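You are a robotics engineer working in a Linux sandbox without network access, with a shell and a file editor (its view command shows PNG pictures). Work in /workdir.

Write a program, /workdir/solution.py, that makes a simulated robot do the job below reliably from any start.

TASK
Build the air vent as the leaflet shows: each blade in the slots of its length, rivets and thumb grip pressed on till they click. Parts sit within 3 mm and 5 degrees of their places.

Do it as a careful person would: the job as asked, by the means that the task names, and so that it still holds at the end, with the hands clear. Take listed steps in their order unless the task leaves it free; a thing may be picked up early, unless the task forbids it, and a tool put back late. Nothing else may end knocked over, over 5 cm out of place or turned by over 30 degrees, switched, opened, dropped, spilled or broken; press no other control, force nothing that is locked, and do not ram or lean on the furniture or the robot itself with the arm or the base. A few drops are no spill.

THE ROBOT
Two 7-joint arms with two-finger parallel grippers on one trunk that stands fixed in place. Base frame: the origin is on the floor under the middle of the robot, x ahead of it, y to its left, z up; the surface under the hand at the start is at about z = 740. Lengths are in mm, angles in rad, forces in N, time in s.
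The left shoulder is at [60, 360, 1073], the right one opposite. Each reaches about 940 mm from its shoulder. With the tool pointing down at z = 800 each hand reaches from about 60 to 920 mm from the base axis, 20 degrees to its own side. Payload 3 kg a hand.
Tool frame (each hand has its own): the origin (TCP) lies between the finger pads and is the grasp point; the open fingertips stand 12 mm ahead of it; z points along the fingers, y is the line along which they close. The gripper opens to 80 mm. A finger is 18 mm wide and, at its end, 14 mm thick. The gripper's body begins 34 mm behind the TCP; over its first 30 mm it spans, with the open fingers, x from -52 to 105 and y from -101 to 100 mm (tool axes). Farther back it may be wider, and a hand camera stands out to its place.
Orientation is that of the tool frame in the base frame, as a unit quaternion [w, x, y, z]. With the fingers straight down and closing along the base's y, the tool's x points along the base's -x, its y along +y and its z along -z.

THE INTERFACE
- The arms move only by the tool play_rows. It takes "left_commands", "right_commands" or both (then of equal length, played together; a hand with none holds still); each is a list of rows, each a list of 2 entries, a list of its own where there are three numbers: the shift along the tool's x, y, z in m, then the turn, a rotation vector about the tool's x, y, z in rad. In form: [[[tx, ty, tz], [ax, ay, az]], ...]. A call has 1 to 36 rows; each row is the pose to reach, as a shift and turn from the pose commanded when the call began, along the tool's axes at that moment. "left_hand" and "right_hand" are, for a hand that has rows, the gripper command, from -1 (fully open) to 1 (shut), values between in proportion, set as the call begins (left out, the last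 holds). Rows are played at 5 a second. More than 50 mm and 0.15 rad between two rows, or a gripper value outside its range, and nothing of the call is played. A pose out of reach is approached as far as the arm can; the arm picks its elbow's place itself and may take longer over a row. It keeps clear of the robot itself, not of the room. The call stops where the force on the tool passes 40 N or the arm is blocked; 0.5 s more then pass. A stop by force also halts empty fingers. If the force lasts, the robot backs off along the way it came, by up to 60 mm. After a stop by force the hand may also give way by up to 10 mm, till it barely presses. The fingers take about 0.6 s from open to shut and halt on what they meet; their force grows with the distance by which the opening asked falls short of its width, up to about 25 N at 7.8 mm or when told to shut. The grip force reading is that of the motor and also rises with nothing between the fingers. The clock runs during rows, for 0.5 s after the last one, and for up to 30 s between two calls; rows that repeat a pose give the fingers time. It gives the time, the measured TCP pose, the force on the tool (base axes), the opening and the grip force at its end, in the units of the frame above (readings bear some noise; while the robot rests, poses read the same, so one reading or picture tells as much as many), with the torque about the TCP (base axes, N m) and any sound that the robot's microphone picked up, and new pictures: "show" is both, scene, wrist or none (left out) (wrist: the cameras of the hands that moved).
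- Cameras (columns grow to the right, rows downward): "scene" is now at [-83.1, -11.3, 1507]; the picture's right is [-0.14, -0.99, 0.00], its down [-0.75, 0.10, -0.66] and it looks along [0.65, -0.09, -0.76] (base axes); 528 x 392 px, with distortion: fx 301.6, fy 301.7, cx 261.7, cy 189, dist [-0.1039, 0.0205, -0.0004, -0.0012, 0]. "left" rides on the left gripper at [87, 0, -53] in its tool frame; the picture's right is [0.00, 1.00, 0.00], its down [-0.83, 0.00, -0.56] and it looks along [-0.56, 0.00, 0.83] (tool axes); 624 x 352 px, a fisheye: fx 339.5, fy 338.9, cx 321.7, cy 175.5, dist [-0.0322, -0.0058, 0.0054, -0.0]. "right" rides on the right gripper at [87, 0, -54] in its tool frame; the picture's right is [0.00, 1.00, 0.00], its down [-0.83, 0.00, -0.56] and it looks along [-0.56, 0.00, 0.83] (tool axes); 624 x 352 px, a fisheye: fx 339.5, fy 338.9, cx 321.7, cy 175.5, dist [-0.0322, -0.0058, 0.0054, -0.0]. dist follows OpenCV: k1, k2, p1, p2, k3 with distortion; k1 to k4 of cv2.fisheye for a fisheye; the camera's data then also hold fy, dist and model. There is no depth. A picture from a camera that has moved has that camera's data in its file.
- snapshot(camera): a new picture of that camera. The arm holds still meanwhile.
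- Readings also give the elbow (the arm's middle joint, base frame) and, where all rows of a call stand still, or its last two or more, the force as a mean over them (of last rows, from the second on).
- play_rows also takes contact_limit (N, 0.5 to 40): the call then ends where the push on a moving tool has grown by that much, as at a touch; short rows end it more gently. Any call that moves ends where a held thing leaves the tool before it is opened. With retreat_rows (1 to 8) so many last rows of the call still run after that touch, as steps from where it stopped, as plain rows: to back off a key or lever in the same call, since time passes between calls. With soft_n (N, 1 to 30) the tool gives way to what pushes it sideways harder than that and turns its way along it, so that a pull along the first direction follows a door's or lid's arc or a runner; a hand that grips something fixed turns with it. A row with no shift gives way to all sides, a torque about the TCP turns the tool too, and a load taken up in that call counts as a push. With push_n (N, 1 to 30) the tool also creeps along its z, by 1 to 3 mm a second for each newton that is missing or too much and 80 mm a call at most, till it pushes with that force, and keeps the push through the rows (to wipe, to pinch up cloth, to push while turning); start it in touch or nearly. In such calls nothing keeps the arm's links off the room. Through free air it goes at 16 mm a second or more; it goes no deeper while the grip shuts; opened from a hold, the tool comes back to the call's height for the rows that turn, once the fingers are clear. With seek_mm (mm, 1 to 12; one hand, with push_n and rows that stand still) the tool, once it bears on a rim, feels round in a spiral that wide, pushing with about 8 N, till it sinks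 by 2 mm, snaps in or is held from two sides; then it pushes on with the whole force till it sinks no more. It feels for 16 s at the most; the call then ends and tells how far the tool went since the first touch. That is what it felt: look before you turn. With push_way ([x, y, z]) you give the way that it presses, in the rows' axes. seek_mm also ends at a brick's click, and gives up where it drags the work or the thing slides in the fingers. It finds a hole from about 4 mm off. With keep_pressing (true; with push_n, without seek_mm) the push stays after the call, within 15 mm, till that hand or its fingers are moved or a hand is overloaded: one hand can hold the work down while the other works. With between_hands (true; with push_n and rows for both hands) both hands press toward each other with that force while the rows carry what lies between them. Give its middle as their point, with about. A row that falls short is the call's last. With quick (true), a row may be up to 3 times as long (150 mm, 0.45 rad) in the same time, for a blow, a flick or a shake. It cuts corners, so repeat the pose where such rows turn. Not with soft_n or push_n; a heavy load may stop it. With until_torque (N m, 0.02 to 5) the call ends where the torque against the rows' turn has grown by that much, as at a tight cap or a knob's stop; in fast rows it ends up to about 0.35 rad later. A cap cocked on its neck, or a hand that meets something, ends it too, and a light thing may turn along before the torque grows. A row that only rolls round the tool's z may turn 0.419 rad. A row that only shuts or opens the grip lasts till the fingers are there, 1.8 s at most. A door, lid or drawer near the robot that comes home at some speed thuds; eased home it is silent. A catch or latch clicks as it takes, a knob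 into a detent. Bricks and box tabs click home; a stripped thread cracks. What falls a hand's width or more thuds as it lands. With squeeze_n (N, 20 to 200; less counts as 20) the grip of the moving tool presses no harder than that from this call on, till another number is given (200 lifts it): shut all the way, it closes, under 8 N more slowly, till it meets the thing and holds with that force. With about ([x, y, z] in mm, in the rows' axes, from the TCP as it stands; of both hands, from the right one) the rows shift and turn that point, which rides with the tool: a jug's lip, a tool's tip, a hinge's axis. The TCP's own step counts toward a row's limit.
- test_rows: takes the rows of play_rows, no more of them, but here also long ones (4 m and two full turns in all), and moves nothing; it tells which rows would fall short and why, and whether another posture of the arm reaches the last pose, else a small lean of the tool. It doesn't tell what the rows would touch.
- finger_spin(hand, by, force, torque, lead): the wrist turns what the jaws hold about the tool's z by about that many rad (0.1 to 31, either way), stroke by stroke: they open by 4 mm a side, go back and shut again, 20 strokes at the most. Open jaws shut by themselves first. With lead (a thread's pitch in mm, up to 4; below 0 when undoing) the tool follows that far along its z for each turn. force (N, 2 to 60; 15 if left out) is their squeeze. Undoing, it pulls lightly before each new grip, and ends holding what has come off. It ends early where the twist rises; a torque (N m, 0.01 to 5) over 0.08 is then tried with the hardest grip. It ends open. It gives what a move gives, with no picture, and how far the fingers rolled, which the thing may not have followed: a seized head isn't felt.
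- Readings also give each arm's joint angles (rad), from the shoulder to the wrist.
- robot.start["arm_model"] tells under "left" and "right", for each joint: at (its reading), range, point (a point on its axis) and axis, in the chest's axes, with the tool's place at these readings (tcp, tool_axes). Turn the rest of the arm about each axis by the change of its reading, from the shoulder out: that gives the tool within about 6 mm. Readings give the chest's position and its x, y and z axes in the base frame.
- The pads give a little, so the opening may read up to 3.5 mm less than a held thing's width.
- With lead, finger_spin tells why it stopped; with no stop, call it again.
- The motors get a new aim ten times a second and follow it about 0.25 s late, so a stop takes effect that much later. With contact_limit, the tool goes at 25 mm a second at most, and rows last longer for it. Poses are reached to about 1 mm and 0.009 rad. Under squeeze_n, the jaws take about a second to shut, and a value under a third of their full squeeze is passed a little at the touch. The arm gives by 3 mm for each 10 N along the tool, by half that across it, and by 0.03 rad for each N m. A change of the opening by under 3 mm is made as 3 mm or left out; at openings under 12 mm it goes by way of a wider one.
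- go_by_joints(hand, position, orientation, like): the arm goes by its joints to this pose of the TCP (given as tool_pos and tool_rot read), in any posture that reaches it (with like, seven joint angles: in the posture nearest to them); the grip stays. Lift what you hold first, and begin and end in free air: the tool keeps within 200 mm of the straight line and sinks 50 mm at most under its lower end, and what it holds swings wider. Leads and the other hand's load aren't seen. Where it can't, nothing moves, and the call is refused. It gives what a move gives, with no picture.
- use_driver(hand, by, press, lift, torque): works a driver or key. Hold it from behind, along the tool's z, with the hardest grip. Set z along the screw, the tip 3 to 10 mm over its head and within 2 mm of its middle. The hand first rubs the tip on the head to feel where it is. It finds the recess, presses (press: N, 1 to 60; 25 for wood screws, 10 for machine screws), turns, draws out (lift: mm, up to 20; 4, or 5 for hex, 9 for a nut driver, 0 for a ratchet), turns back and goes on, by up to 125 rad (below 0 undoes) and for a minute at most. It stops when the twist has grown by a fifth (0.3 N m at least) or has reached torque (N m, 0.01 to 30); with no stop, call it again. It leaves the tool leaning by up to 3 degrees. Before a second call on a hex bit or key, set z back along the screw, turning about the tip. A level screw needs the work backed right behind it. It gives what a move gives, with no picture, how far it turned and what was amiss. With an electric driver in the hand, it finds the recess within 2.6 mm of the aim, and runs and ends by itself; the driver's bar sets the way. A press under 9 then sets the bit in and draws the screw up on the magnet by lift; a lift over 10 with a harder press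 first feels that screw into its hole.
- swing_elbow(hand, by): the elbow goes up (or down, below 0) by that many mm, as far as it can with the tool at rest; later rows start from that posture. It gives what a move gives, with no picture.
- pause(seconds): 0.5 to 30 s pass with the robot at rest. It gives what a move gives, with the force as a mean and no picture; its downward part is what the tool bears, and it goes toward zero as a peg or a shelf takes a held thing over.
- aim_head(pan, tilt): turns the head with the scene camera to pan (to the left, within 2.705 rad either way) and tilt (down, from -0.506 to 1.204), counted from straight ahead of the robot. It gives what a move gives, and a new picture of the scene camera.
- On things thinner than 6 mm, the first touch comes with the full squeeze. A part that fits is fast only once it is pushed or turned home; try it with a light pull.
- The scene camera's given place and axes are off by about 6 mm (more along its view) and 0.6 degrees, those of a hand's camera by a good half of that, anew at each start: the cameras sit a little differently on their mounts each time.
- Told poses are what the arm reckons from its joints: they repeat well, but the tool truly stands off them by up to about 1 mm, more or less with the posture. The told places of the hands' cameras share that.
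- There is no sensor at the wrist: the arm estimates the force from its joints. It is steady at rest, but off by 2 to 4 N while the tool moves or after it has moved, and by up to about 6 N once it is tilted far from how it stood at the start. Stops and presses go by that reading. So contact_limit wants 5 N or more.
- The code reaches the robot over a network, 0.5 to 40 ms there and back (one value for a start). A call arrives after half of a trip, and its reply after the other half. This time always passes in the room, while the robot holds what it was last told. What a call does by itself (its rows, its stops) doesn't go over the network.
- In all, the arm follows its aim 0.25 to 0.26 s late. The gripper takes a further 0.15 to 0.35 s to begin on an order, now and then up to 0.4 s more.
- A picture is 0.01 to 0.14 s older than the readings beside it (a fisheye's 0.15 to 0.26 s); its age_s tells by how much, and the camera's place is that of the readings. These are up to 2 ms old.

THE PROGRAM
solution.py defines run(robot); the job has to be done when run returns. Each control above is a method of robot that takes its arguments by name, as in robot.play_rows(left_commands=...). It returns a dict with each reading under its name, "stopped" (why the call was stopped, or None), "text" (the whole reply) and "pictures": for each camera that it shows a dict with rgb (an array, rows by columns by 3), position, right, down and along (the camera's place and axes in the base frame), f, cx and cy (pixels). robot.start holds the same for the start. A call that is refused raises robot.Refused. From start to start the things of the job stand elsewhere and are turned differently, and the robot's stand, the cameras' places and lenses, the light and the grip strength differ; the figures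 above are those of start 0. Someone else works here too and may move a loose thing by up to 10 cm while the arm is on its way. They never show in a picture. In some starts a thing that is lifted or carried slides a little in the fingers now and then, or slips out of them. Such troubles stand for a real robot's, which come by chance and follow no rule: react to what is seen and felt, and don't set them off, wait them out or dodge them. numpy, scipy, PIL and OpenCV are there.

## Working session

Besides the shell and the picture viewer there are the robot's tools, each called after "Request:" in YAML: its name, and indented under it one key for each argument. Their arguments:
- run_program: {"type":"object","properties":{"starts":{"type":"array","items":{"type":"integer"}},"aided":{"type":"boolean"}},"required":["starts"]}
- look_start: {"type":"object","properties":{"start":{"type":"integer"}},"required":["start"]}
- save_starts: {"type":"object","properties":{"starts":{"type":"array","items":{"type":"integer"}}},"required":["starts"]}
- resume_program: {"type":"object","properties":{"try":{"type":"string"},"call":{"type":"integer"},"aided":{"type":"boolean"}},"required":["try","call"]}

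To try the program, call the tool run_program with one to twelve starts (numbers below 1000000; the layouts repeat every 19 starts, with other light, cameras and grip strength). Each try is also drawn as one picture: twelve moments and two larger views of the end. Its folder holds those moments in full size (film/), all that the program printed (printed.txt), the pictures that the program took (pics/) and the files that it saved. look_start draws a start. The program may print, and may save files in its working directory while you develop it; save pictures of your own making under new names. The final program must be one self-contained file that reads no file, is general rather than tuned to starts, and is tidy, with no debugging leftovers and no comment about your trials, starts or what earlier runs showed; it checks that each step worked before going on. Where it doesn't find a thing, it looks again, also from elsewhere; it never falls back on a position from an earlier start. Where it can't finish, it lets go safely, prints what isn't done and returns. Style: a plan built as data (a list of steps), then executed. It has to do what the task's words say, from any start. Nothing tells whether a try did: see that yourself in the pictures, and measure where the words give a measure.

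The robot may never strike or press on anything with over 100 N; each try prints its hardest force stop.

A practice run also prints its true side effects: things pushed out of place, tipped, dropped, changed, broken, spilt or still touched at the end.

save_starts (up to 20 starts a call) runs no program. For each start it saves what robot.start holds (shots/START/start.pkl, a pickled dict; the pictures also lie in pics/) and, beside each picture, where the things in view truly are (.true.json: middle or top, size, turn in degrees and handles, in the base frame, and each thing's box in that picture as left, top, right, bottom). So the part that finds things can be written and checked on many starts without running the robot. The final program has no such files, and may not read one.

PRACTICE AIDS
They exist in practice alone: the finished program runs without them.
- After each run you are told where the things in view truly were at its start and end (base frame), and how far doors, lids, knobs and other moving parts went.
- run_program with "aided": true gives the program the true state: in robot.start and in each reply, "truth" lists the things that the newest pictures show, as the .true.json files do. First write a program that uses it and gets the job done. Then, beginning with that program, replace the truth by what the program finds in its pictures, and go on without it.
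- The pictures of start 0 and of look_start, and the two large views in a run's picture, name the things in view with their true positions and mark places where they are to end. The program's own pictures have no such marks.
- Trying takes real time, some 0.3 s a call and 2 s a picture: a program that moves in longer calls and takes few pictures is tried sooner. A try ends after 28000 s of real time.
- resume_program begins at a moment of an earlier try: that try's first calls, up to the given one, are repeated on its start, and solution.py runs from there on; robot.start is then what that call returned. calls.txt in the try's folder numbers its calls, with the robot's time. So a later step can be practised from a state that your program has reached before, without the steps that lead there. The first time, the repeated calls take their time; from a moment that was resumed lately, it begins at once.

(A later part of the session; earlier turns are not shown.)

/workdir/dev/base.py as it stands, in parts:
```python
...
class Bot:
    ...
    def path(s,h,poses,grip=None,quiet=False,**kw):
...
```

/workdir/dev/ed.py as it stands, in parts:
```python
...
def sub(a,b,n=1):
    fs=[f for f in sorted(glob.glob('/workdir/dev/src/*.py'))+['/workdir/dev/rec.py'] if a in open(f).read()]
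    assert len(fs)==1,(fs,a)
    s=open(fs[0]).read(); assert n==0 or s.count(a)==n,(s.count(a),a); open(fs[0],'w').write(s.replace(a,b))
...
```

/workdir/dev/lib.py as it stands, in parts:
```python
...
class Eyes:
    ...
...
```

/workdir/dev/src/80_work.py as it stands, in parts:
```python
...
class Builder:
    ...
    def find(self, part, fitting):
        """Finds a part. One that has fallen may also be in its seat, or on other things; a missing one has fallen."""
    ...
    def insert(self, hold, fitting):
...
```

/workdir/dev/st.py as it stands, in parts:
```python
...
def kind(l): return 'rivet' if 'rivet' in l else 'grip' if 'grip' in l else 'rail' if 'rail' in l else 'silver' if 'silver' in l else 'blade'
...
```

```bash
cd /workdir && wc -l dev/src/* && awk 'length>120{print FILENAME": "FNR}' dev/src/* && cat dev/build.sh && cat dev/src/65_eyes.py
```

```text
   192 dev/src/10_geometry.py
   118 dev/src/20_arm.py
   110 dev/src/30_shapes.py
   225 dev/src/35_kinds.py
   381 dev/src/40_sight.py
   155 dev/src/50_hand.py
   128 dev/src/60_bench.py
   435 dev/src/65_eyes.py
   221 dev/src/70_ways.py
   406 dev/src/80_work.py
    45 dev/src/90_plan.py
  2416 total
dev/src/65_eyes.py: 223
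#!/bin/bash
# usage: build.sh [experiment file [run state]]
cd /workdir
if [ -n "$1" ]; then cat dev/src/*.py dev/rec.py "$1" > solution.py; else cat dev/src/*.py > solution.py; fi
if [ -n "$2" ]; then python3 - "$2" "$3" >> solution.py <<'P'
import sys,zlib,base64
run,n=sys.argv[1],int(sys.argv[2]); m=[int(l.split()[1]) for l in open(f'runs/{run}/states.txt') if int(l.split()[0])==n][0]
print(f'\nRESUME = ({run!r}, {n}, {m}, {base64.b64encode(zlib.compress(open(f"runs/{run}/state_{n:04d}.pkl","rb").read()))!r})'); print('resume at call',m,file=sys.stderr)
P
fi
cat dev/src/*.py > dev/lib.py
python3 -m py_compile solution.py && wc -l solution.py
# ---------------------------------------------------------------- finding and measuring things

LOOSE = ((RAIL, 2), (GRIP, 1), (RIVET, 4))

# How far poses may be off, along and about x, y and z; a load's pitch is given as the shift of its ends.
IN_FINGERS = (1.5, 0.15, 0.7, 0.003, 0.7, 0.003)
ARM_ERROR = (1, 1, 1, 0.003, 0.003, 0.003)
IN_SEAT = (0.5, 0.3, 0.2, 0.01, 0.002, 0.004)
NUDGE = 6.0  # how far a touch may have moved the frame

# Shares of a thing's outline that lie on edges of the pictures.
BARELY_SEEN, SEEN, CLEARLY_SEEN = 0.23, 0.45, 0.55


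def levelled(place, like):
    """place, but as high and as level as the pose like."""
    spin = place[:3, :3] @ like[:3, :3].T
    return flat(*place[:2, 3], like[2, 3], heading(spin[:, 0])) @ pose(axes=like[:3, :3])


class Eyes:
    """Looks through the hands' cameras and keeps the bench's things where they are seen."""

    def __init__(self, bench):
        self.bench = bench
        self.dice = np.random.default_rng(0)

    # -- taking views

    def look(self, hand):
        other = self.bench.other(hand)
        return hand.look([hand_blocks(other.opening).at(other.pose), other.links()])

    def look_with(self, *hands):
        return [self.look(hand) for hand in hands if hand]

    def viewpoints(self, hand, points, distance, pitch=-0.3, unlike=(), along=None, holder=None):
        """Costs, poses and postures from which the hand's camera sees the points, the best first.

        unlike lists views to differ from, along is a line to look along either way, and holder is a hand that is
        to come down with its load meanwhile.
        """
        bench, other = self.bench, self.bench.other(hand)
        ways = np.array(list(itertools.product(np.arange(16) * np.pi / 8, (-0.55, -0.3, 0, 0.25, 0.5), (1, 1.25, 1.6))))
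        tools = np.array([viewing_pose(points.mean(axis=0), distance * far, yaw, tilt) for yaw, tilt, far in ways])
        joints, room = hand.arm.solve(tools)
        cameras = tools @ CAMERA_MOUNT
        cost = (np.abs(ways[:, 1] - pitch) + 2 * (ways[:, 2] - 1) + 0.08 * np.abs(joints - hand.joints).sum(axis=1)
                + 2 * np.maximum(0.3 - room, 0) + hand.strain(joints) / 2)
        for view in unlike:
            cost += 1.5 * np.maximum(tools[:, :3, 1] @ view.tool.pose[:3, 1], 0)
        if along is not None:
            cost += 3 * (1 - np.abs(cameras[:, :3, 2] @ along))
        swept = [holder.body().at(shift(z=-HOVER)).grown(3)] if holder else []
        screens = Blocks.join([*(thing.blocks for thing in bench.all(LEAFLET)), HAND_BODY.at(other.pose), other.links(),
                               *([HAND_BODY.at(lifted(holder.pose, -HOVER / 2))] if holder else [])])
        options = []
        for k in np.nonzero((room > 0.05) & (bench.gaps(hand, joints, tools, swept) > TRAVEL_GAP + 2))[0]:
            hidden = screens.hide(cameras[k, :3, 3], points).mean()
            if hidden < 0.5:
                options.append((cost[k] + 4 * hidden, tools[k], joints[k]))
        return sorted(options, key=lambda option: option[0])

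    def post(self, hands, points, distance, **wishes):
        """Sends the best placed of the hands to where it sees the points, and gives that hand."""
        options = [(*option, hand) for hand in hands
                   for option in self.viewpoints(hand, points, distance, **wishes)[:4]]
        for _, tool, joints, hand in sorted(options, key=lambda option: option[0]):
            if self.bench.route(hand, tool, joints):
                self.bench.travel(hand, tool, joints)
                if hand.opening < WIDE_OPEN - 5:
                    hand.fingers(WIDE_OPEN)
                return hand
        return None

    def views_of(self, target, distance, count, hands=None, pitch=-0.3):
        """Views of a place from different sides."""
        hands = hands or self.bench.free_hands
        nearest = min(hands, key=lambda hand: np.linalg.norm(hand.arm.shoulder - target))
        if np.linalg.norm(self.bench.other(nearest).pose[:3, 3] - target) < 350:
            self.bench.park(self.bench.other(nearest))
        points, views = target + 12 * np.array([X + Z, Z - X, Y + Z, Z - Y]), []
        for _ in range(count):
            hand = (self.post([nearest], points, distance, pitch=pitch, unlike=views)
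                    or self.post(hands, points, 1.5 * distance, pitch=pitch, unlike=views))
            if not hand:
                raise Missing('there is no place to look from')
            views.append(self.look(hand))
        return views

    def watcher(self, holder):
        """Posts the other hand where it sees the holder's load from the side; gives it, if there is such a place."""
        load = holder.load
        points = carry(lifted(load.pose, -HOVER / 2), load.kind.outline.points[::len(load.kind.outline.points) // 25])
        return self.post([self.bench.other(holder)], points, 160 + 0.6 * load.kind.size, pitch=0.25,
                         along=holder.pose[:3, 1], holder=holder)

    def overview(self):
        """Views of the whole table."""
        views = []
        for hand in self.bench.free_hands:
            self.bench.park(self.bench.other(hand))
            for x, y, z, pitch in ((470, 0.8, 1080, 0.05), (450, 0.8, 1060, -0.4), (520, 0.15, 1060, -0.3)):
                try:
                    self.bench.travel(hand, tool_pose((x, y * hand.arm.shoulder[1], z), 0, pitch))
                except Trouble:
                    continue
                views.append(self.look(hand))
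        return views

    # -- fitting things to views

    def sightings(self, thing, chain, views, local=np.eye(4)):
        """Sightings of the thing as the chain of guesses places it, with local at its end."""
        bench, outline, blocks = self.bench, thing.kind.outline.at(local), thing.kind.blocks.at(local)
        others = [*bench.lying([thing]), *(hand.load.blocks for hand in bench.hands if hand.load not in (None, thing))]
        screens = [Blocks.join(others)] if others else []
        return [Sighting(view, outline, chain, blocks, [view.screens, *screens]) for view in views]

    def rails_on(self, thing, guess, views):
        """Sightings of the rails that are seated on the thing: they hide its edges, and stand in for them."""
        return [seen for rail in self.bench.all(RAIL) if rail.base is thing and rail.sure
                for seen in self.sightings(rail, (guess,), views, rail.local)]

    def refine(self, thing, views, reach):
        """Fits a lying thing to the views, within reach of where it is thought to be; gives its sightings."""
        swing = min(1.4 * reach / thing.kind.size, 0.6)
        guess = Guess(thing.pose, (reach, reach, 0.25, 0.001, 0.001, swing))
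        own = self.sightings(thing, (guess,), views)
        sightings = own + self.rails_on(thing, guess, views)
        nearest = min(np.linalg.norm(view.camera[:3, 3] - guess.pose[:3, 3]) for view in views)
        step = max(reach / 8, nearest / 260)
        shifts, turns = spots(reach, step), spots(swing, step / thing.kind.size)
        scan(sightings, guess, shifts, shifts, [0], [0], [0], turns)
        fit(sightings, [guess])
        if thing.kind.slender:
            fit_ends(sightings, guess, 5 * reach)
        thing.put(levelled(guess.pose, guess.prior), thing.base)
        return own

    def spot(self, thing, views, places, reach):
        """Puts the thing at whichever of the places the views bear out best; tells whether they do."""
        before, results = thing.pose, []
        for place in [thing.least_turned(place) for place in places]:
            thing.put(place, thing.base)
            sightings = self.refine(thing, views, reach)
            results.append((merit(sightings), support(sightings), thing.pose))
        _, share, place = max(results, key=lambda result: result[0])
        thing.put(place if share > SEEN else before, thing.base)
        return share > SEEN

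    def mosaic(self, views, leave=(), middle=None, reach=0, cell=2.5):
        """A mosaic of the table, or of a part of it, with the known things covered."""
        bench = self.bench
        low, high = bench.ends
        if middle is not None:
            low, high = np.maximum(low, middle[:2] - reach), np.minimum(high, middle[:2] + reach)
        screens = [*(thing.blocks.grown(6) for thing in bench.all(LEAFLET)),
                   *(hand.load.blocks for hand in bench.hands if hand.load)]
        mosaic = Mosaic(views, low, high, cell, Blocks.join(screens) if screens else None)
        for blocks in bench.lying(leave):
            mosaic.cover(blocks.grown(4))
        return mosaic

    def groove(self, grip, place, view):
        """What the view shows of the underside of the thumb grip at that place: above 0 a groove, below 0 none."""
        points = carry(place, [[(x, y, -8) for y in spots(5.5, 0.25)] for x in spots(10, 1)])
        eye, screens = view.camera[:3, 3], Blocks.join([view.screens, *self.bench.lying([grip])])
        if unit(place[:3, 3] - eye) @ place[:3, 2] < 0.35 or screens.hide(eye, points[::5, ::4].reshape(-1, 3)).any():
            return 0.0
        shades = view.sample(view.smooth, view.pixels(points))[..., 0].mean(axis=0)
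        banks = np.minimum(np.maximum.accumulate(shades), np.maximum.accumulate(shades[::-1])[::-1])
        return min((banks - shades).max() / shades.mean(), 0.25) - 0.06

    def find_groove(self, grip, views):
        """Tells the thumb grip's underside from its top, with more views if need be."""
        for looks_left in (2, 1, 0):
            below, above = (sum(self.groove(grip, grip.pose @ side, view) for view in views)
                            for side in (np.eye(4), UPSIDE_DOWN))
            if abs(below - above) > 0.1 or not looks_left:
                break
            hand = self.post(self.bench.free_hands, grip.blocks.corners()[0], 150, pitch=0.1, along=grip.pose[:3, 2],
                             unlike=views[-1:] if looks_left < 2 else ())
            views = [*views, self.look(hand)] if hand else views
        if above > below:
            grip.put(grip.pose @ UPSIDE_DOWN, None)
            self.refine(grip, views, 2)

    def inspect(self, thing, first=True):
        """Looks closely where the thing is thought to be, for any way that it may lie; tells whether it is there."""
        kind, middle = thing.kind, thing.pose[:3, 3]
        views = self.views_of(middle, 140 + kind.size, 3 if kind is GRIP else 2, pitch=0 if kind is GRIP else -0.3)
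        mosaic = self.mosaic(views, self.bench.family(thing), middle, kind.size + 45, 1.0 if kind.size < 30 else 2.5)
        finds = [mosaic.find(kind, rest) for rest in kind.rests]
        places = [place for score, place in finds if score > max(0.25, max(score for score, _ in finds) - 0.25)]
        if kind not in (FRAME, RACK, RAIL, RIVET):
            places += [pose(place[:3, 3]) @ HALF_TURN @ pose(axes=place[:3, :3]) for place in places]
        before = thing.pose
        thing.sure = self.spot(thing, views, [before, *places], 3 + kind.size / 20)
        if thing.sure and apart(before, thing.pose)[0] > 5:
            thing.put(thing.pose, None)
        if thing.sure and first and apart(before, thing.pose)[0] > 25:
            thing.sure = False
            return self.inspect(thing, first=False)
        if thing.sure and kind is GRIP:
            self.find_groove(thing, views)
        for other in self.bench.things:
            loose = other.base is None and other.kind is not LEAFLET
            if loose and other is not thing and other.blocks.gap(thing.blocks) < 30:
                self.spot(other, views, [other.pose], 6)
        return thing.sure

    def locate(self, thing):
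        """Finds a lying thing: where it was, else round about, else anywhere on the table."""
        before, base = thing.pose, thing.base
        if self.inspect(thing):
            return
        for reach in (130 + thing.kind.size, 2000):
            views = self.overview() if reach > 1000 else self.views_of(before[:3, 3], 330, 2)
            doubtful = [other for other in self.bench.all(thing.kind) if not other.sure]
            mosaic = self.mosaic(views, [*self.bench.family(thing), *doubtful], before[:3, 3], reach)
            for _ in range(3):
                score, place = max((mosaic.find(thing.kind, rest) for rest in thing.kind.rests), key=lambda find: find[0])
                if score < 0.3:
                    break
                thing.put(thing.least_turned(place), None)
                with contextlib.suppress(Missing):
                    if self.inspect(thing):
                        return
                thing.put(before, base)
                mosaic.cover(thing.kind.blocks.at(place).grown(8))
        raise Missing(f'the {thing.kind.name} is nowhere to be seen')

    def rummage(self, thing, views):
        """Looks for a thing at any slant on or among the others; tells whether the views show it."""
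        kind, known = thing.kind, self.bench.obstacles([thing])

        def fitted(place, roll):
            offset = Guess(np.eye(4), (3, 3, 3, roll, 0.05, 0.05))
            sightings = self.sightings(thing, (Guess(place), offset), views)
            fit(sightings, [offset])
            if kind.slender:
                fit_ends(sightings, offset, 25)
            return merit(sightings), support(sightings), place @ offset.pose

        finds = [fitted(hunt(kind, views, known, thing.pose[:3, 3], 90, self.dice), 0.05) for _ in range(3)]
        if kind.slender:
            place = max(finds, key=lambda find: find[0])[2]
            level = place @ turn(X, -np.arctan2(place[2, 1], place[2, 2]))
            finds += [fitted(level @ turn(X, roll), FIRM) for roll in (0, np.pi / 2, -np.pi / 2)]
            finds = [(worth + 40 * (abs(at[2, 1] * at[2, 2]) < 0.02), share, at) for worth, share, at in finds
                     if at[2, 2] > -0.7]
        _, share, place = max(finds, key=lambda find: find[0])
        gap = kind.blocks.at(place).gap(known)
        thing.sure = share > CLEARLY_SEEN and gap < 5
        if thing.sure:
            thing.put(lifted(place, -gap if abs(gap) < 2 else 0), None)
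        return thing.sure

    def fit_load(self, holder, tool, views):
        """A guess at how the holder's load lies in its fingers, with its sightings; tool is the guess at the hand."""
        load, size = holder.load, holder.load.kind.size
        local = Guess(inverse(holder.grasp.tool), np.divide(IN_FINGERS, (1, 1, 1, 1, size, 1)))
        local.pose = load.local
        sightings = self.sightings(load, (tool, local), views)
        if any(view.chain[1] is not holder.mount for view in views):
            turns = spots(min(0.6, 18 / size), 1.2 / size)
            search(sightings, local, spots(8, 1.1), [0], spots(9, 1.1), [0], turns, [0])
            if load.kind.slender:
                fit_ends(sightings, local, 25)
            holder.grasp = replace(holder.grasp, tool=inverse(local.prior))
        return local, sightings

    @staticmethod
    def note_load(load, local, sightings):
        load.sure = support(sightings) > SEEN
        if not load.sure:
            raise Trouble(f'the {load.kind.name} does not show in the fingers as it should')
        load.local = local.pose

    def fit_frame(self, views, reach=NUDGE):
        """A guess at the frame, within reach of where it was last seen, with its sightings."""
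        frame = self.bench.frame
        frame.sure = self.spot(frame, views, [frame.pose], reach)
        if not frame.sure:
            raise Trouble('the frame is not where it was')
        guess = Guess(frame.pose, (3, 3, 1, 0.003, 0.003, 0.03))
        sightings = self.sightings(frame, (guess,), views)
        fit(sightings, [guess, *(view.tool for view in views[1:])], (2.5, 1.5))
        return guess, sightings

    def gauge_load(self, holder, views):
        """The pose of the holder's load, as the other hand sees it in its views."""
        tool = Guess(holder.pose, ARM_ERROR)
        local, sightings = self.fit_load(holder, tool, views)
        fit(sightings, [local, tool])
        self.note_load(holder.load, local, sightings)
        return tool.pose @ local.pose

    def gauge_seat(self, holder, views, anchor, first=False, reach=NUDGE):
        """Gives the pose of the anchor, which is the frame or a part in it, and measures the holder's load.

        The holder's own view comes first. The load has to show the first time; later it may be lost against a
        background of its own colour.
        """
        frame, sightings = self.fit_frame(views, reach)
        local, held = self.fit_load(holder, views[0].tool, views)
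        chain = (frame,)
        if anchor.base:
            chain += (Guess(anchor.local), Guess(np.eye(4), IN_SEAT))
            sightings += self.sightings(anchor, chain, views)
        fit(sightings + held, [*chain, local, *(view.tool for view in views[1:])])
        if first or support(held) > SEEN:
            self.note_load(holder.load, local, held)
        return placed(chain)

    def misfit(self, part, seat, views):
        """How far a part that was let go is from its seat in the frame; it is put where it is seen."""
        frame, _ = self.fit_frame(views)
        lever = max(part.kind.size, 50)
        offset = Guess(np.eye(4), (0.4, 0.4, 0.5, 0.02, 0.4 / lever, 0.005))
        seen = self.sightings(part, (frame, Guess(seat), offset), views)
        along = spots(9, 0.75) if part.kind is GRIP else spots(0.5, 0.5)
        search(seen, offset, along, spots(0.5, 0.5), np.arange(0, 10, 0.7), [0], spots(6, 1) / lever, [0])
        if support(seen) < (CLEARLY_SEEN if part.fallen and part.kind.colour == 'pale' else SEEN):
            return np.inf
        part.local = seat @ offset.pose
        corners = part.kind.blocks.corners().reshape(-1, 3)
        return np.linalg.norm(carry(offset.pose, corners) - corners, axis=1).max()

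    def has_left(self, part, views):
        """Whether the views show that a part is no longer where it was set into the frame."""
        offset = Guess(np.eye(4), IN_SEAT)
        seen = self.sightings(part, (Guess(part.pose), offset), views)
        search(seen, offset, [0], spots(1, 0.5), [0], [0] if part.kind is RAIL else spots(0.1, 0.05), [0], [0])
        return tally(seen)[1] > 200 and support(seen) < (SEEN if part.kind is RAIL else BARELY_SEEN)

    # -- getting to know the table

    def chart_room(self, views):
        """Finds the walls and the leaflets."""
        bench = self.bench
        low, high = Mosaic(views, (160, -1100), (1300, 900), 5).table_ends()
        bench.room, bench.ends = walls(*(high - 8)), (low + 6, high - 10)
        mosaic = Mosaic(views, *bench.ends, 4)
        bench.things = [thing for thing in bench.things if thing.kind is not LEAFLET]
        foot, before = Blocks.of(((4, -208, 0), (24, 208, 0))), Blocks.of(((-14, -228, 0), (6, 228, 0)))
        for _ in range(2):
            score, place = mosaic.match('pale', foot, before, spots(0.25, 0.02))
            if score > 0.6:
                guess = Guess(place @ LEAFLET.rests[0], (FREE, FREE, 1, FIRM, FIRM, FREE))
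                sightings = [Sighting(view, LEAFLET.outline, (guess,), screens=[view.screens]) for view in views]
                scan(sightings, guess, spots(8, 1.5), spots(24, 2), [0], [0], [0], spots(0.02, 0.01))
                fit(sightings, [guess], (5, 3, 2))
                bench.things.append(Thing(LEAFLET, guess.pose))
                mosaic.cover(LEAFLET.blocks.at(guess.pose).grown(10))

    def chart(self, mosaic, wanted):
        """Adds the best finds of the mosaic till there are so many things of each kind."""
        for kind, count in wanted:
            while len(self.bench.all(kind)) < count:
                score, place = mosaic.find(kind, kind.rests[0])
                if score < 0.4:
                    break
                self.bench.things.append(Thing(kind, place))
                mosaic.cover(kind.blocks.at(place).grown(40 if kind is RACK else 8))

    def calibrate(self, hand, views):
        """Finds how the camera truly sits, from the hand's open fingers and, if that is known, the frame."""
        fingers = finger_outline(hand.opening)
        offset, told = Guess(np.eye(4), (FREE,) * 6), Guess(hand.told_mount)
        hand.mount.pose = told.pose
        scan([Sighting(view, fingers.at(inverse(told.pose)), (view.tool, told, offset)) for view in views[:2]], offset,
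             spots(7, 0.6), spots(7, 0.6), spots(13, 1.0), [0], [0], [0])
        hand.mount.pose = told.pose @ inverse(offset.pose)
        sightings, free = [Sighting(view, fingers, (view.tool,)) for view in views], [hand.mount]
        for frame in self.bench.all(FRAME):
            self.refine(frame, views, 9)
            guess = Guess(frame.pose, (FREE, FREE, 0.3, FIRM, FIRM, FREE))
            sightings += self.sightings(frame, (guess,), views)
            free += [guess, *(view.tool for view in views)]
        fit(sightings, free, (5, 3.5, 2.5, 1.5, 1.5))
        return support(sightings)

    def survey(self):
        """Calibrates the cameras and charts the room and the things."""
        bench = self.bench
        bench.things, bench.clutter = [thing for thing in bench.things if thing.kind is LEAFLET], []
        views = self.overview()
        for hand in bench.hands:
            self.calibrate(hand, [view for view in views if view.chain[1] is hand.mount])
        self.chart_room(views)
        self.chart(self.mosaic(views, cell=4), ((FRAME, 1), (RACK, 1), (STAND, 1)))
        if not bench.all(FRAME):
            raise Trouble('the frame is nowhere to be seen')
        for hand in bench.hands[::-1]:
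            bench.park(bench.other(hand))
            if self.calibrate(hand, self.views_of(bench.frame.pose[:3, 3], 240, 3, [hand])) < 0.6:
                raise Trouble(f'the {hand.side} camera\'s pictures do not fit the frame')
        bench.frame.sure = True
        self.chart_room(views)
        bench.things = [thing for thing in bench.things if thing.kind in (LEAFLET, FRAME)]
        mosaic = self.mosaic(views)
        self.chart(mosaic, ((RACK, 1), (STAND, 1)))
        bench.clutter = mosaic.clutter()
        for blocks in bench.clutter:
            mosaic.cover(blocks.grown(5))
        self.chart(mosaic, LOOSE)
        if not bench.all(RACK):
            raise Trouble('the blade rack is nowhere to be seen')

    def sort_blades(self):
        """Tells the blades in the rack apart by where their ends show."""
        (rack,), kinds = self.bench.all(RACK), list(BLADES.values())
        self.bench.things = [thing for thing in self.bench.things if thing.kind not in kinds]
        blades = [Thing(kinds[-1], shift(0, row, 18), rack, sure=True) for row in RACK_ROWS]
        self.bench.things += blades
        views = self.views_of(rack.pose[:3, 3], 220, 4)
        rack.sure = self.spot(rack, views, [rack.pose], 7)
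        if not rack.sure:
            self.locate(rack)
            raise Trouble('the blade rack was not where it had been')
        scores = np.zeros((len(blades), len(kinds)))
        for (i, blade), (k, kind) in itertools.product(enumerate(blades), enumerate(kinds)):
            ends = kind.outline.only((np.abs(kind.outline.points[:, 0]) > kind.size - 11.5))
            guess = Guess(blade.local, (3, 1, 1, FIRM, FIRM, FIRM))
            sightings = [Sighting(seen.view, ends, (Guess(rack.pose), guess), kind.blocks, seen.screens)
                         for seen in self.sightings(blade, (), views)]
            scores[i, k] = scan(sightings, guess, spots(2, 0.5), spots(0.8, 0.4), [0], [0], [0], [0])
        for i, k in zip(*linear_sum_assignment(-scores)):
            blades[i].kind = kinds[k]
        if sum(kinds[row.argmax()] is blade.kind for row, blade in zip(scores, blades)) < len(blades) - 1:
            raise Trouble('the blades\' lengths do not show clearly')
```

```bash
cd /workdir && python3 - <<'P'
import sys; sys.path.insert(0,'/workdir/dev')
from ed import *
sub("""                score, place = max((mosaic.find(thing.kind, rest) for rest in thing.kind.rests), key=lambda find: find[0])
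""","""                finds = [mosaic.find(thing.kind, rest) for rest in thing.kind.rests]
                score, place = max(finds, key=lambda find: find[0])
""",1)
P
awk 'length>120{print FILENAME": "FNR}' dev/src/*; cat dev/src/80_work.py dev/src/90_plan.py
```

```text
# ---------------------------------------------------------------- building

TRIES = 8        # at a step of the plan
ACTIONS = 20     # on the way of one part to its seat, in one try
TOLERANCE = 2.0  # how far any corner of a part may be from its place
PROBES = ((0, 0), (0, 0), (1.3, 0), (-1.3, 0), (0, 1.3), (0, -1.3))  # where to feel for a hole


@dataclass(eq=False)
class Fitting:
    """Where a part goes: seat is its pose on the part of the fitting on, or else in the frame.

    It begins to enter lead above its seat, and may be let go drop above it.
    """
    name: str
    kind: Kind
    seat: np.ndarray
    lead: float
    drop: float = 1.0
    clicks: bool = False
    on: object = None

    @property
    def place(self):
        """The seat in the frame."""
        return self.on.place @ self.seat if self.on else self.seat


class Builder:
    """Takes the parts to their seats, one action at a time, by what is seen and felt."""

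    def __init__(self, robot):
        self.robot = robot
        self.bench = Bench(robot)
        self.eyes = Eyes(self.bench)
        self.built = {}

    # -- steps of the plan

    def survey(self):
        self.eyes.survey()

    def sort_blades(self):
        self.eyes.sort_blades()

    def free_rack(self):
        """Slides the rack a little, across its blades, if a hand could not get at every blade where it lies."""
        bench, (rack,) = self.bench, self.bench.all(RACK)

        def pickable(blade, margin):
            return any(holds(bench, hand, blade, blade.pose, blade.kind.grasps, margin=margin) for hand in bench.hands)

        self.make_room(rack, [(0, y, 0) for y in spots(40, 10)], bench.family(rack)[1:], pickable)

    def free_frame(self, fittings):
        """Slides the frame a little if a hand could not get at every seat where it lies."""
        moves = [move for move in itertools.product(spots(42, 14), spots(42, 14), spots(0.4, 0.2))
                 if np.hypot(*move[:2]) < 46]
        self.make_room(self.bench.frame, moves, fittings,
                       lambda fitting, margin: any(self.finals(fitting, margin=margin).values()))

    def make_room(self, thing, moves, needs, is_met):
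        """If a need is not met, makes the least of the moves (x, y, yaw in the thing's axes) by which all are."""
        if not thing.sure:
            self.eyes.locate(thing)
        unmet = [need for need in needs if not is_met(need, 7)]
        start, others = thing.pose, Blocks.join(self.bench.lying(self.bench.family(thing)))
        for x, y, yaw in sorted(moves, key=lambda move: np.hypot(*move[:2]) + 80 * abs(move[2])) if unmet else ():
            thing.local = goal = start @ flat(x, y, 0, yaw)
            roomy = (all(member.blocks.gap(others) > 6 for member in self.bench.family(thing))
                     and all(is_met(need, 10) for need in unmet) and all(is_met(need, 7) for need in needs))
            thing.local = start
            if roomy:
                return self.slide(thing, goal)

    def build_in(self, fitting):
        """Works on till the part is in its seat; earlier ones that have left theirs come first."""
        self.built.setdefault(fitting, None)
        for _ in range(ACTIONS):
            wanting = [earlier for earlier, part in self.built.items() if not part]
            if not wanting:
                return
            self.advance(wanting[0])
        raise Trouble(f'the {fitting.name} gets no nearer to its seat')

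    def finish(self):
        """Lays down what a hand still holds, and takes the hands clear."""
        for hand in self.bench.hands:
            if hand.load:
                self.put_down(any_resting_place(self.bench, hand))
        for hand in self.bench.hands:
            self.bench.park(hand)

    # -- choosing the next action

    def finals(self, fitting, part=None, margin=5.0):
        """For each hand, the holds by which it could set such a part into the seat."""
        part = part or Thing(fitting.kind, np.eye(4))
        place = lifted(self.bench.frame.pose @ fitting.place, fitting.drop)
        return {hand: holds(self.bench, hand, part, place, fitting.kind.grasps, LETTING_GO, margin)
                for hand in self.bench.hands}

    def seating(self, hand, fitting):
        """The holds by which the hand can set its load into the seat as it has it now."""
        place = lifted(self.bench.frame.pose @ fitting.place, fitting.drop)
        return holds(self.bench, hand, hand.load, place, [present_grasp(hand)], LETTING_GO, 3.0)

    def part_for(self, fitting):
        bench = self.bench
        parts = [thing for thing in bench.all(fitting.kind) if thing not in self.built.values()]
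        if not parts:
            parts = [Thing(fitting.kind, shift(*bench.frame.pose[:2, 3]) @ fitting.kind.rests[0])]
            bench.things += parts
        return min(parts, key=lambda part: (not part.fallen, part.base not in bench.hands, not part.sure,
                                            np.linalg.norm(part.pose[:3, 3] - bench.frame.pose[:3, 3])))

    def advance(self, fitting):
        """Does the one thing that brings the part nearer to its seat from where it is now."""
        bench, part = self.bench, self.part_for(fitting)
        for hand in bench.hands:
            if hand.load not in (None, part):
                self.put_down(any_resting_place(bench, hand))
        if not bench.frame.sure:
            self.eyes.locate(bench.frame)
        if part.base in bench.hands:
            self.carry_on(part.base, fitting)
        elif part.base is bench.frame:
            self.settle(part, fitting)
        elif part.base and not part.base.sure:
            self.eyes.locate(part.base)
        elif not part.sure:
            self.find(part, fitting)
        elif hold := best_pick(bench, part, self.finals(fitting, part)):
            self.pick(hold, part)
        elif pull := not part.base and best_pull(bench, part):
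            self.drag(*pull, part)
        else:
            part.sure = False
            raise Trouble(f'there is no way to pick up the {part.kind.name}')

    def find(self, part, fitting):
        """Finds a part. One that has fallen may also be in its seat, or on other things; a missing one has fallen."""
        eyes, frame, last = self.eyes, self.bench.frame, part.pose
        if part.fallen:
            views = eyes.views_of(last[:3, 3], 190 + part.kind.size, 4, pitch=-0.1)
            if apart(last, frame.pose @ fitting.place)[0] < 70:
                part.put(frame.pose @ fitting.place, frame)
                if eyes.misfit(part, fitting.place, views) < np.inf:
                    return
                part.put(last, None)
            if eyes.rummage(part, views):
                return
        try:
            eyes.locate(part)
        except Missing:
            part.put(shift(*frame.pose[:2, 3]) @ part.kind.rests[0], None)
            part.fallen = True
            raise

    def carry_on(self, hand, fitting):
        """Sets the hand's load in if it is held rightly for that; else hands it over or lays it down."""
        bench, part = self.bench, hand.load
        if not part.sure:
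            return self.put_down(any_resting_place(bench, hand))
        if hold := cheapest(self.seating(hand, fitting)):
            return self.insert(hold, fitting)
        finals = self.finals(fitting, part)
        if meeting := meeting_place(bench, hand, handovers(part.kind, present_grasp(hand), finals[bench.other(hand)])):
            return self.hand_over(*meeting)
        self.put_down(resting_place(bench, hand, finals) or any_resting_place(bench, hand))

    def recover(self):
        """After a trouble: notes what has left the fingers, and lifts the hands off the things."""
        for hand in self.bench.hands:
            if hand.bound_for is not None:
                hand.setbacks.append(hand.bound_for)
            hand.wait(0.5)
            if hand.load and not hand.grips(hand.grasp.width):
                lost = hand.load
                lost.put(shift(*lost.pose[:2, 3]) @ lost.kind.rests[0], None)
                lost.sure, lost.fallen, hand.load = False, True, None
                print(f'The {lost.kind.name} has left the fingers.')
        for hand in self.bench.hands:
            if hand.blocks().at(hand.pose).gap(self.bench.obstacles()) < TRAVEL_GAP:
                hand.feel(lifted(hand.aim, 35), 15, 12)

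    # -- the actions

    def come_down(self, hold, thing):
        """Comes down to a lying thing, after a last look at it."""
        hand, grasp = hold.hand, hold.grasp
        tool = inverse(thing.pose) @ hold.tool
        self.bench.approach(hand, hold.tool, hold.joints)
        if hand.opening < WIDE_OPEN - 5:
            hand.fingers(WIDE_OPEN)
        if not self.eyes.spot(thing, [self.eyes.look(hand)], [thing.pose], 4):
            for doubtful in (thing, thing.base or thing):
                doubtful.sure = False
            raise Trouble(f'the {thing.kind.name} is not where it was')
        goal = thing.pose @ tool
        hand.fingers(grasp.width + grasp.spare)
        thing.sure = False
        hand.creep(lifted(goal, 17), 14)
        hand.creep(goal, 5)

    def take(self, hold, thing):
        """Shuts the fingers on a lying thing."""
        hand, grasp = hold.hand, hold.grasp
        self.come_down(hold, thing)
        hand.fingers(0)
        if not hand.grips(grasp.width):
            hand.fingers(grasp.width + grasp.spare)
            raise Trouble(f'the fingers did not close on the {thing.kind.name}')
        thing.sure = True

    def drag(self, hold, way, part):
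        """Draws a part over the table, between the fingers or with their shut tips behind it."""
        hand, grasp = hold.hand, hold.grasp
        self.come_down(hold, part)
        hand.fingers(0)
        hand.feel(pose(way) @ hand.aim, 10, 8)
        part.put(pose(hand.pose[:3, 3] - hold.tool[:3, 3]) @ part.pose, None)
        if grasp.width:
            hand.fingers(grasp.width + grasp.spare)
        else:
            hand.move(pose(-3 * unit(way)) @ hand.aim, 15)
        hand.move(lifted(hand.aim, HOVER), 25)

    def pick(self, hold, part):
        hand = hold.hand
        self.take(hold, part)
        hand.load, hand.grasp, part.base, part.local = part, hold.grasp, hand, inverse(hold.grasp.tool)
        part.fallen = False
        hand.move(lifted(hand.aim, HOVER), 25)

    def slide(self, thing, goal):
        """Moves the frame or the rack over the table."""
        move = goal @ inverse(thing.pose)
        hold = cheapest([hold for hand in self.bench.free_hands
                         for hold in holds(self.bench, hand, thing, thing.pose, thing.kind.grasps)
                         if reaches(self.bench, hand, thing, [(hold.grasp, move @ hold.tool)])])
        if not hold:
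            raise Trouble(f'there is no way to take hold of the {thing.kind.name}')
        hand, tool = hold.hand, inverse(thing.pose) @ hold.tool
        self.bench.park(self.bench.other(hand))
        self.take(hold, thing)
        thing.sure = False
        hand.feel(lifted(goal @ tool, 0.5), 10, 10)
        thing.local = levelled(hand.pose @ inverse(tool), goal)
        hand.fingers(hold.grasp.width + hold.grasp.spare)
        hand.move(lifted(hand.aim, HOVER), 25)
        self.eyes.locate(thing)

    def hand_over(self, giving, taking):
        bench, giver, taker, part = self.bench, giving.hand, taking.hand, giving.hand.load
        bench.travel(giver, giving.tool, giving.joints)
        views = [self.eyes.look(taker)] if self.eyes.watcher(giver) else []
        place = self.eyes.gauge_load(giver, views) if views else part.pose
        if not meetings(part.kind, present_grasp(giver), taking.grasp):
            return
        before = place @ taking.tool @ shift(z=-HOVER)
        bench.travel(taker, before, taker.arm.follow(before[None], taking.joints[None])[0][0])
        goal = self.eyes.gauge_load(giver, [*views, self.eyes.look(taker)]) @ taking.tool
        taker.fingers(taking.grasp.width + taking.grasp.spare)
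        try:
            taker.creep(goal @ shift(z=-17), 14)
            taker.creep(goal, 5)
            taker.fingers(0)
            if not taker.grips(taking.grasp.width):
                raise Trouble(f'the {taker.side} hand did not close on the {part.kind.name}')
        except Trouble:
            taker.fingers(taking.grasp.width + taking.grasp.spare)
            taker.move(taker.aim @ shift(z=-HOVER), 20)
            raise
        giver.fingers(giver.grasp.width + giver.grasp.spare)
        taker.load, taker.grasp, part.base, part.local = part, taking.grasp, taker, inverse(taking.grasp.tool)
        giver.load = None
        giver.move(giver.aim @ shift(z=-HOVER), 20)
        taker.wait(0.5)
        taker.check_load()

    def put_down(self, hold):
        hand, part = hold.hand, hold.hand.load
        self.bench.approach(hand, hold.tool, hold.joints)
        if not hand.feel(lifted(hold.tool, 12), 10):
            hand.feel(lifted(hold.tool, -3))
        hand.move(lifted(hand.pose, 0.7))
        rest = lifted(hold.tool, -CLEARANCE) @ part.local
        self.let_go(hand, None)
        part.local = rest

    def let_go(self, hand, base):
        """Opens the fingers as far as there is room, moves them off whatever is nearest, and lifts the hand."""
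        part, width = hand.load, hand.grasp.width
        others = self.bench.obstacles([part])
        opening = next((width + spare for spare in (8, 6, 4)
                        if finger_blocks(width + spare).at(lifted(hand.pose, 0.5)).gap(others) > 1), width + LETTING_GO)
        part.put(part.pose, base)
        part.sure, hand.load = False, None
        hand.fingers(opening)
        sideways = np.array([shift(y=y) for y in (0, -0.3, 0.3, -0.6, 0.6)])
        fingers = finger_blocks(max(hand.opening, width)).at(lifted(hand.pose @ sideways, 2))
        hand.move(lifted(hand.aim @ sideways[fingers.gap(self.bench.obstacles(), 1.5).argmax()], 0.3))
        hand.move(lifted(hand.aim, HOVER), 25)
        hand.fingers(WIDE_OPEN)

    def insert(self, hold, fitting):
        bench, hand, part = self.bench, hold.hand, hold.hand.load
        anchor = self.built[fitting.on] if fitting.on else bench.frame
        bench.approach(hand, hold.tool, hold.joints)
        watcher = self.eyes.watcher(hand)
        goal = None
        for reach in (NUDGE, 0.8, 0.8, 0.8):
            views = self.eyes.look_with(hand, watcher)
            seat = self.eyes.gauge_seat(hand, views, anchor, goal is None, reach) @ fitting.seat
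            self.check_built(views)
            tools = [seat @ twin @ inverse(part.local) for twin in part.kind.twins]
            before, goal = goal, min(tools, key=lambda tool: apart(tool, hand.pose)[1])
            if not any(apart(option.tool, goal)[1] < 0.1 for option in self.seating(hand, fitting)):
                raise Trouble(f'the {part.kind.name} has shifted too far in the fingers')
            if before is None:
                hand.creep(lifted(goal, hand.pose[2, 3] - goal[2, 3]))
            hand.creep(lifted(goal, fitting.lead + 5))
            if before is not None and np.dot(apart(before, goal), (1, 60)) < 1.5:
                break
        self.lower(hand, goal, fitting)
        if part.kind.slender:
            seat = self.eyes.gauge_seat(hand, self.eyes.look_with(hand, watcher), anchor) @ fitting.seat
            ends = carry(inverse(seat) @ part.pose, part.kind.size * np.array([X, -X]))
            if ends[:, 2].max() > fitting.drop + 3.5:
                raise Trouble(f'the {fitting.name} has not gone in at both ends')
        self.let_go(hand, bench.frame)
        self.settle(part, fitting, self.eyes.look_with(hand, watcher))

    def check_built(self, views):
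        """Checks that the parts which nothing holds down yet are still in their seats."""
        seated = {fitting: part for fitting, part in self.built.items() if part}
        rails = {fitting: part for fitting, part in seated.items() if part.kind is RAIL}
        for fitting, part in (rails or seated).items():
            if not any(other.on is fitting for other in seated) and self.eyes.has_left(part, views):
                part.put(part.pose, None)
                part.sure, part.fallen, self.built[fitting] = False, True, None
                raise Trouble(f'the {fitting.name} has left its seat')

    def settle(self, part, fitting, views=()):
        """Checks a part that was let go in the frame, and presses it down while it stands proud or has not clicked."""
        for tamps_left in (2, 1, 0):
            views = views or self.eyes.views_of(part.pose[:3, 3], 150 + part.kind.size, 2, pitch=0.1)
            misfit = self.eyes.misfit(part, fitting.place, views)
            if self.bench.ears.clicked if fitting.clicks else misfit <= TOLERANCE:
                part.local, part.sure, self.built[fitting] = fitting.place, True, part
                self.bench.ears.clicked = False
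                for hand in self.bench.hands:
                    hand.setbacks.clear()
                return self.check_built(views)
            if not tamps_left or misfit == np.inf or np.hypot(*step_between(fitting.place, part.local)[:2]) > TOLERANCE:
                break
            self.tamp(part, fitting)
            views = ()
        part.sure, part.fallen = misfit < np.inf, True
        part.put(part.pose, None)
        raise Trouble(f'the {fitting.name} is not in its seat')

    def lower(self, hand, goal, fitting):
        """Lowers the load into its seat, as far as the fingers let it, and presses it home if it has to click."""
        heights = np.arange(0, fitting.drop + 1, 0.25)
        fingers = finger_blocks(hand.grasp.width + LETTING_GO).at(np.array([lifted(goal, up) for up in heights]))
        lowest = heights[np.argmax(fingers.gap(self.bench.obstacles(), 1) > 0)]
        highest = lowest + (6.5 if fitting.clicks else 1.5)
        self.bench.ears.clicked = False
        for x, y in PROBES if fitting.clicks else PROBES[:2]:
            if x or y:
                hand.move(lifted(hand.aim, goal[2, 3] + fitting.lead + 2 - hand.aim[2, 3]), 15)
                hand.move(shift(x, y, fitting.lead + 2) @ goal)
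            hand.feel(shift(x, y, lowest - 2.5) @ goal, 3)
            if hand.pose[2, 3] - goal[2, 3] <= highest:
                break
        for way in () if fitting.clicks else ({'rows': 4}, {'seek_mm': 2.5}):
            if hand.pose[2, 3] - goal[2, 3] > highest:
                hand.push(8, **way)
                hand.ease_off()
        height = hand.pose[2, 3] - goal[2, 3]
        if height > highest:
            hand.load.sure = not hand.setbacks
            raise Trouble(f'the {fitting.name} met something {height:.0f} mm above its seat')
        if fitting.clicks:
            hand.press()

    def tamp(self, part, fitting):
        """Presses a part down with the shut fingertips."""
        top = shift(z=part.kind.blocks.corners()[..., 2].max())
        touches = pinches([top], 0, 0, 0)
        hold = cheapest([hold for hand in self.bench.free_hands
                         for hold in holds(self.bench, hand, part, part.pose, touches)])
        if not hold:
            raise Trouble(f'there is no way to press on the {fitting.name}')
        hand = hold.hand
        self.bench.approach(hand, hold.tool, hold.joints)
        hand.fingers(0)
        hand.creep(lifted(hold.tool, 8), 14)
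        hand.feel(lifted(hold.tool, -fitting.lead), 3)
        if fitting.clicks:
            hand.press()
        hand.move(lifted(hold.tool, HOVER), 25)


# ---------------------------------------------------------------- the plan

def leaflet_order():
    """The fittings in the leaflet's order: blades from the longest down, rails, rivets, thumb grip."""
    blades = {row: Fitting(kind.name, kind, shift(0, row, -2), lead=12) for row, kind in BLADES.items()}
    rails = [Fitting(f'{name} keeper rail', RAIL, on_side_bar(side, 0, 4.5), lead=6, drop=4.75)
             for name, side in (('first', -1), ('second', 1))]
    rivets = [Fitting(f'rivet at the {end} end of the {rail.name}', RIVET, shift(x, 0, 9.5),
                      lead=14, clicks=True, on=rail)
              for rail in rails for end, x in (('wide', 75.5), ('narrow', -75.5))]
    grip = Fitting('thumb grip', GRIP, shift(z=11), lead=7, clicks=True, on=blades[0])
    return [*blades.values(), *rails, *rivets, grip]


FITTINGS = leaflet_order()
PLAN = [('look over the table', Builder.survey, ()),
        ('tell the blades apart', Builder.sort_blades, ()),
        ('give the rack room', Builder.free_rack, ()),
        ('give the frame room', Builder.free_frame, (FITTINGS,)),
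        *((f'put in the {fitting.name}', Builder.build_in, (fitting,)) for fitting in FITTINGS)]


def carry_out(builder, action, arguments):
    """Tries a step till it works; tells whether it did."""
    for attempt in range(TRIES):
        try:
            if attempt:
                builder.recover()
            action(builder, *arguments)
            return True
        except (Trouble, builder.robot.Refused) as trouble:
            print(f'Trouble: {trouble}.')
    return False


def run(robot):
    builder = Builder(robot)
    for done, (title, action, arguments) in enumerate(PLAN):
        if not carry_out(builder, action, arguments):
            print('Not done:', '; '.join(step[0] for step in PLAN[done:]))
            carry_out(builder, Builder.recover, ())
            break
        print(f'Done: {title}.')
    if not carry_out(builder, Builder.finish, ()):
        print('Not done: take the hands clear')
```

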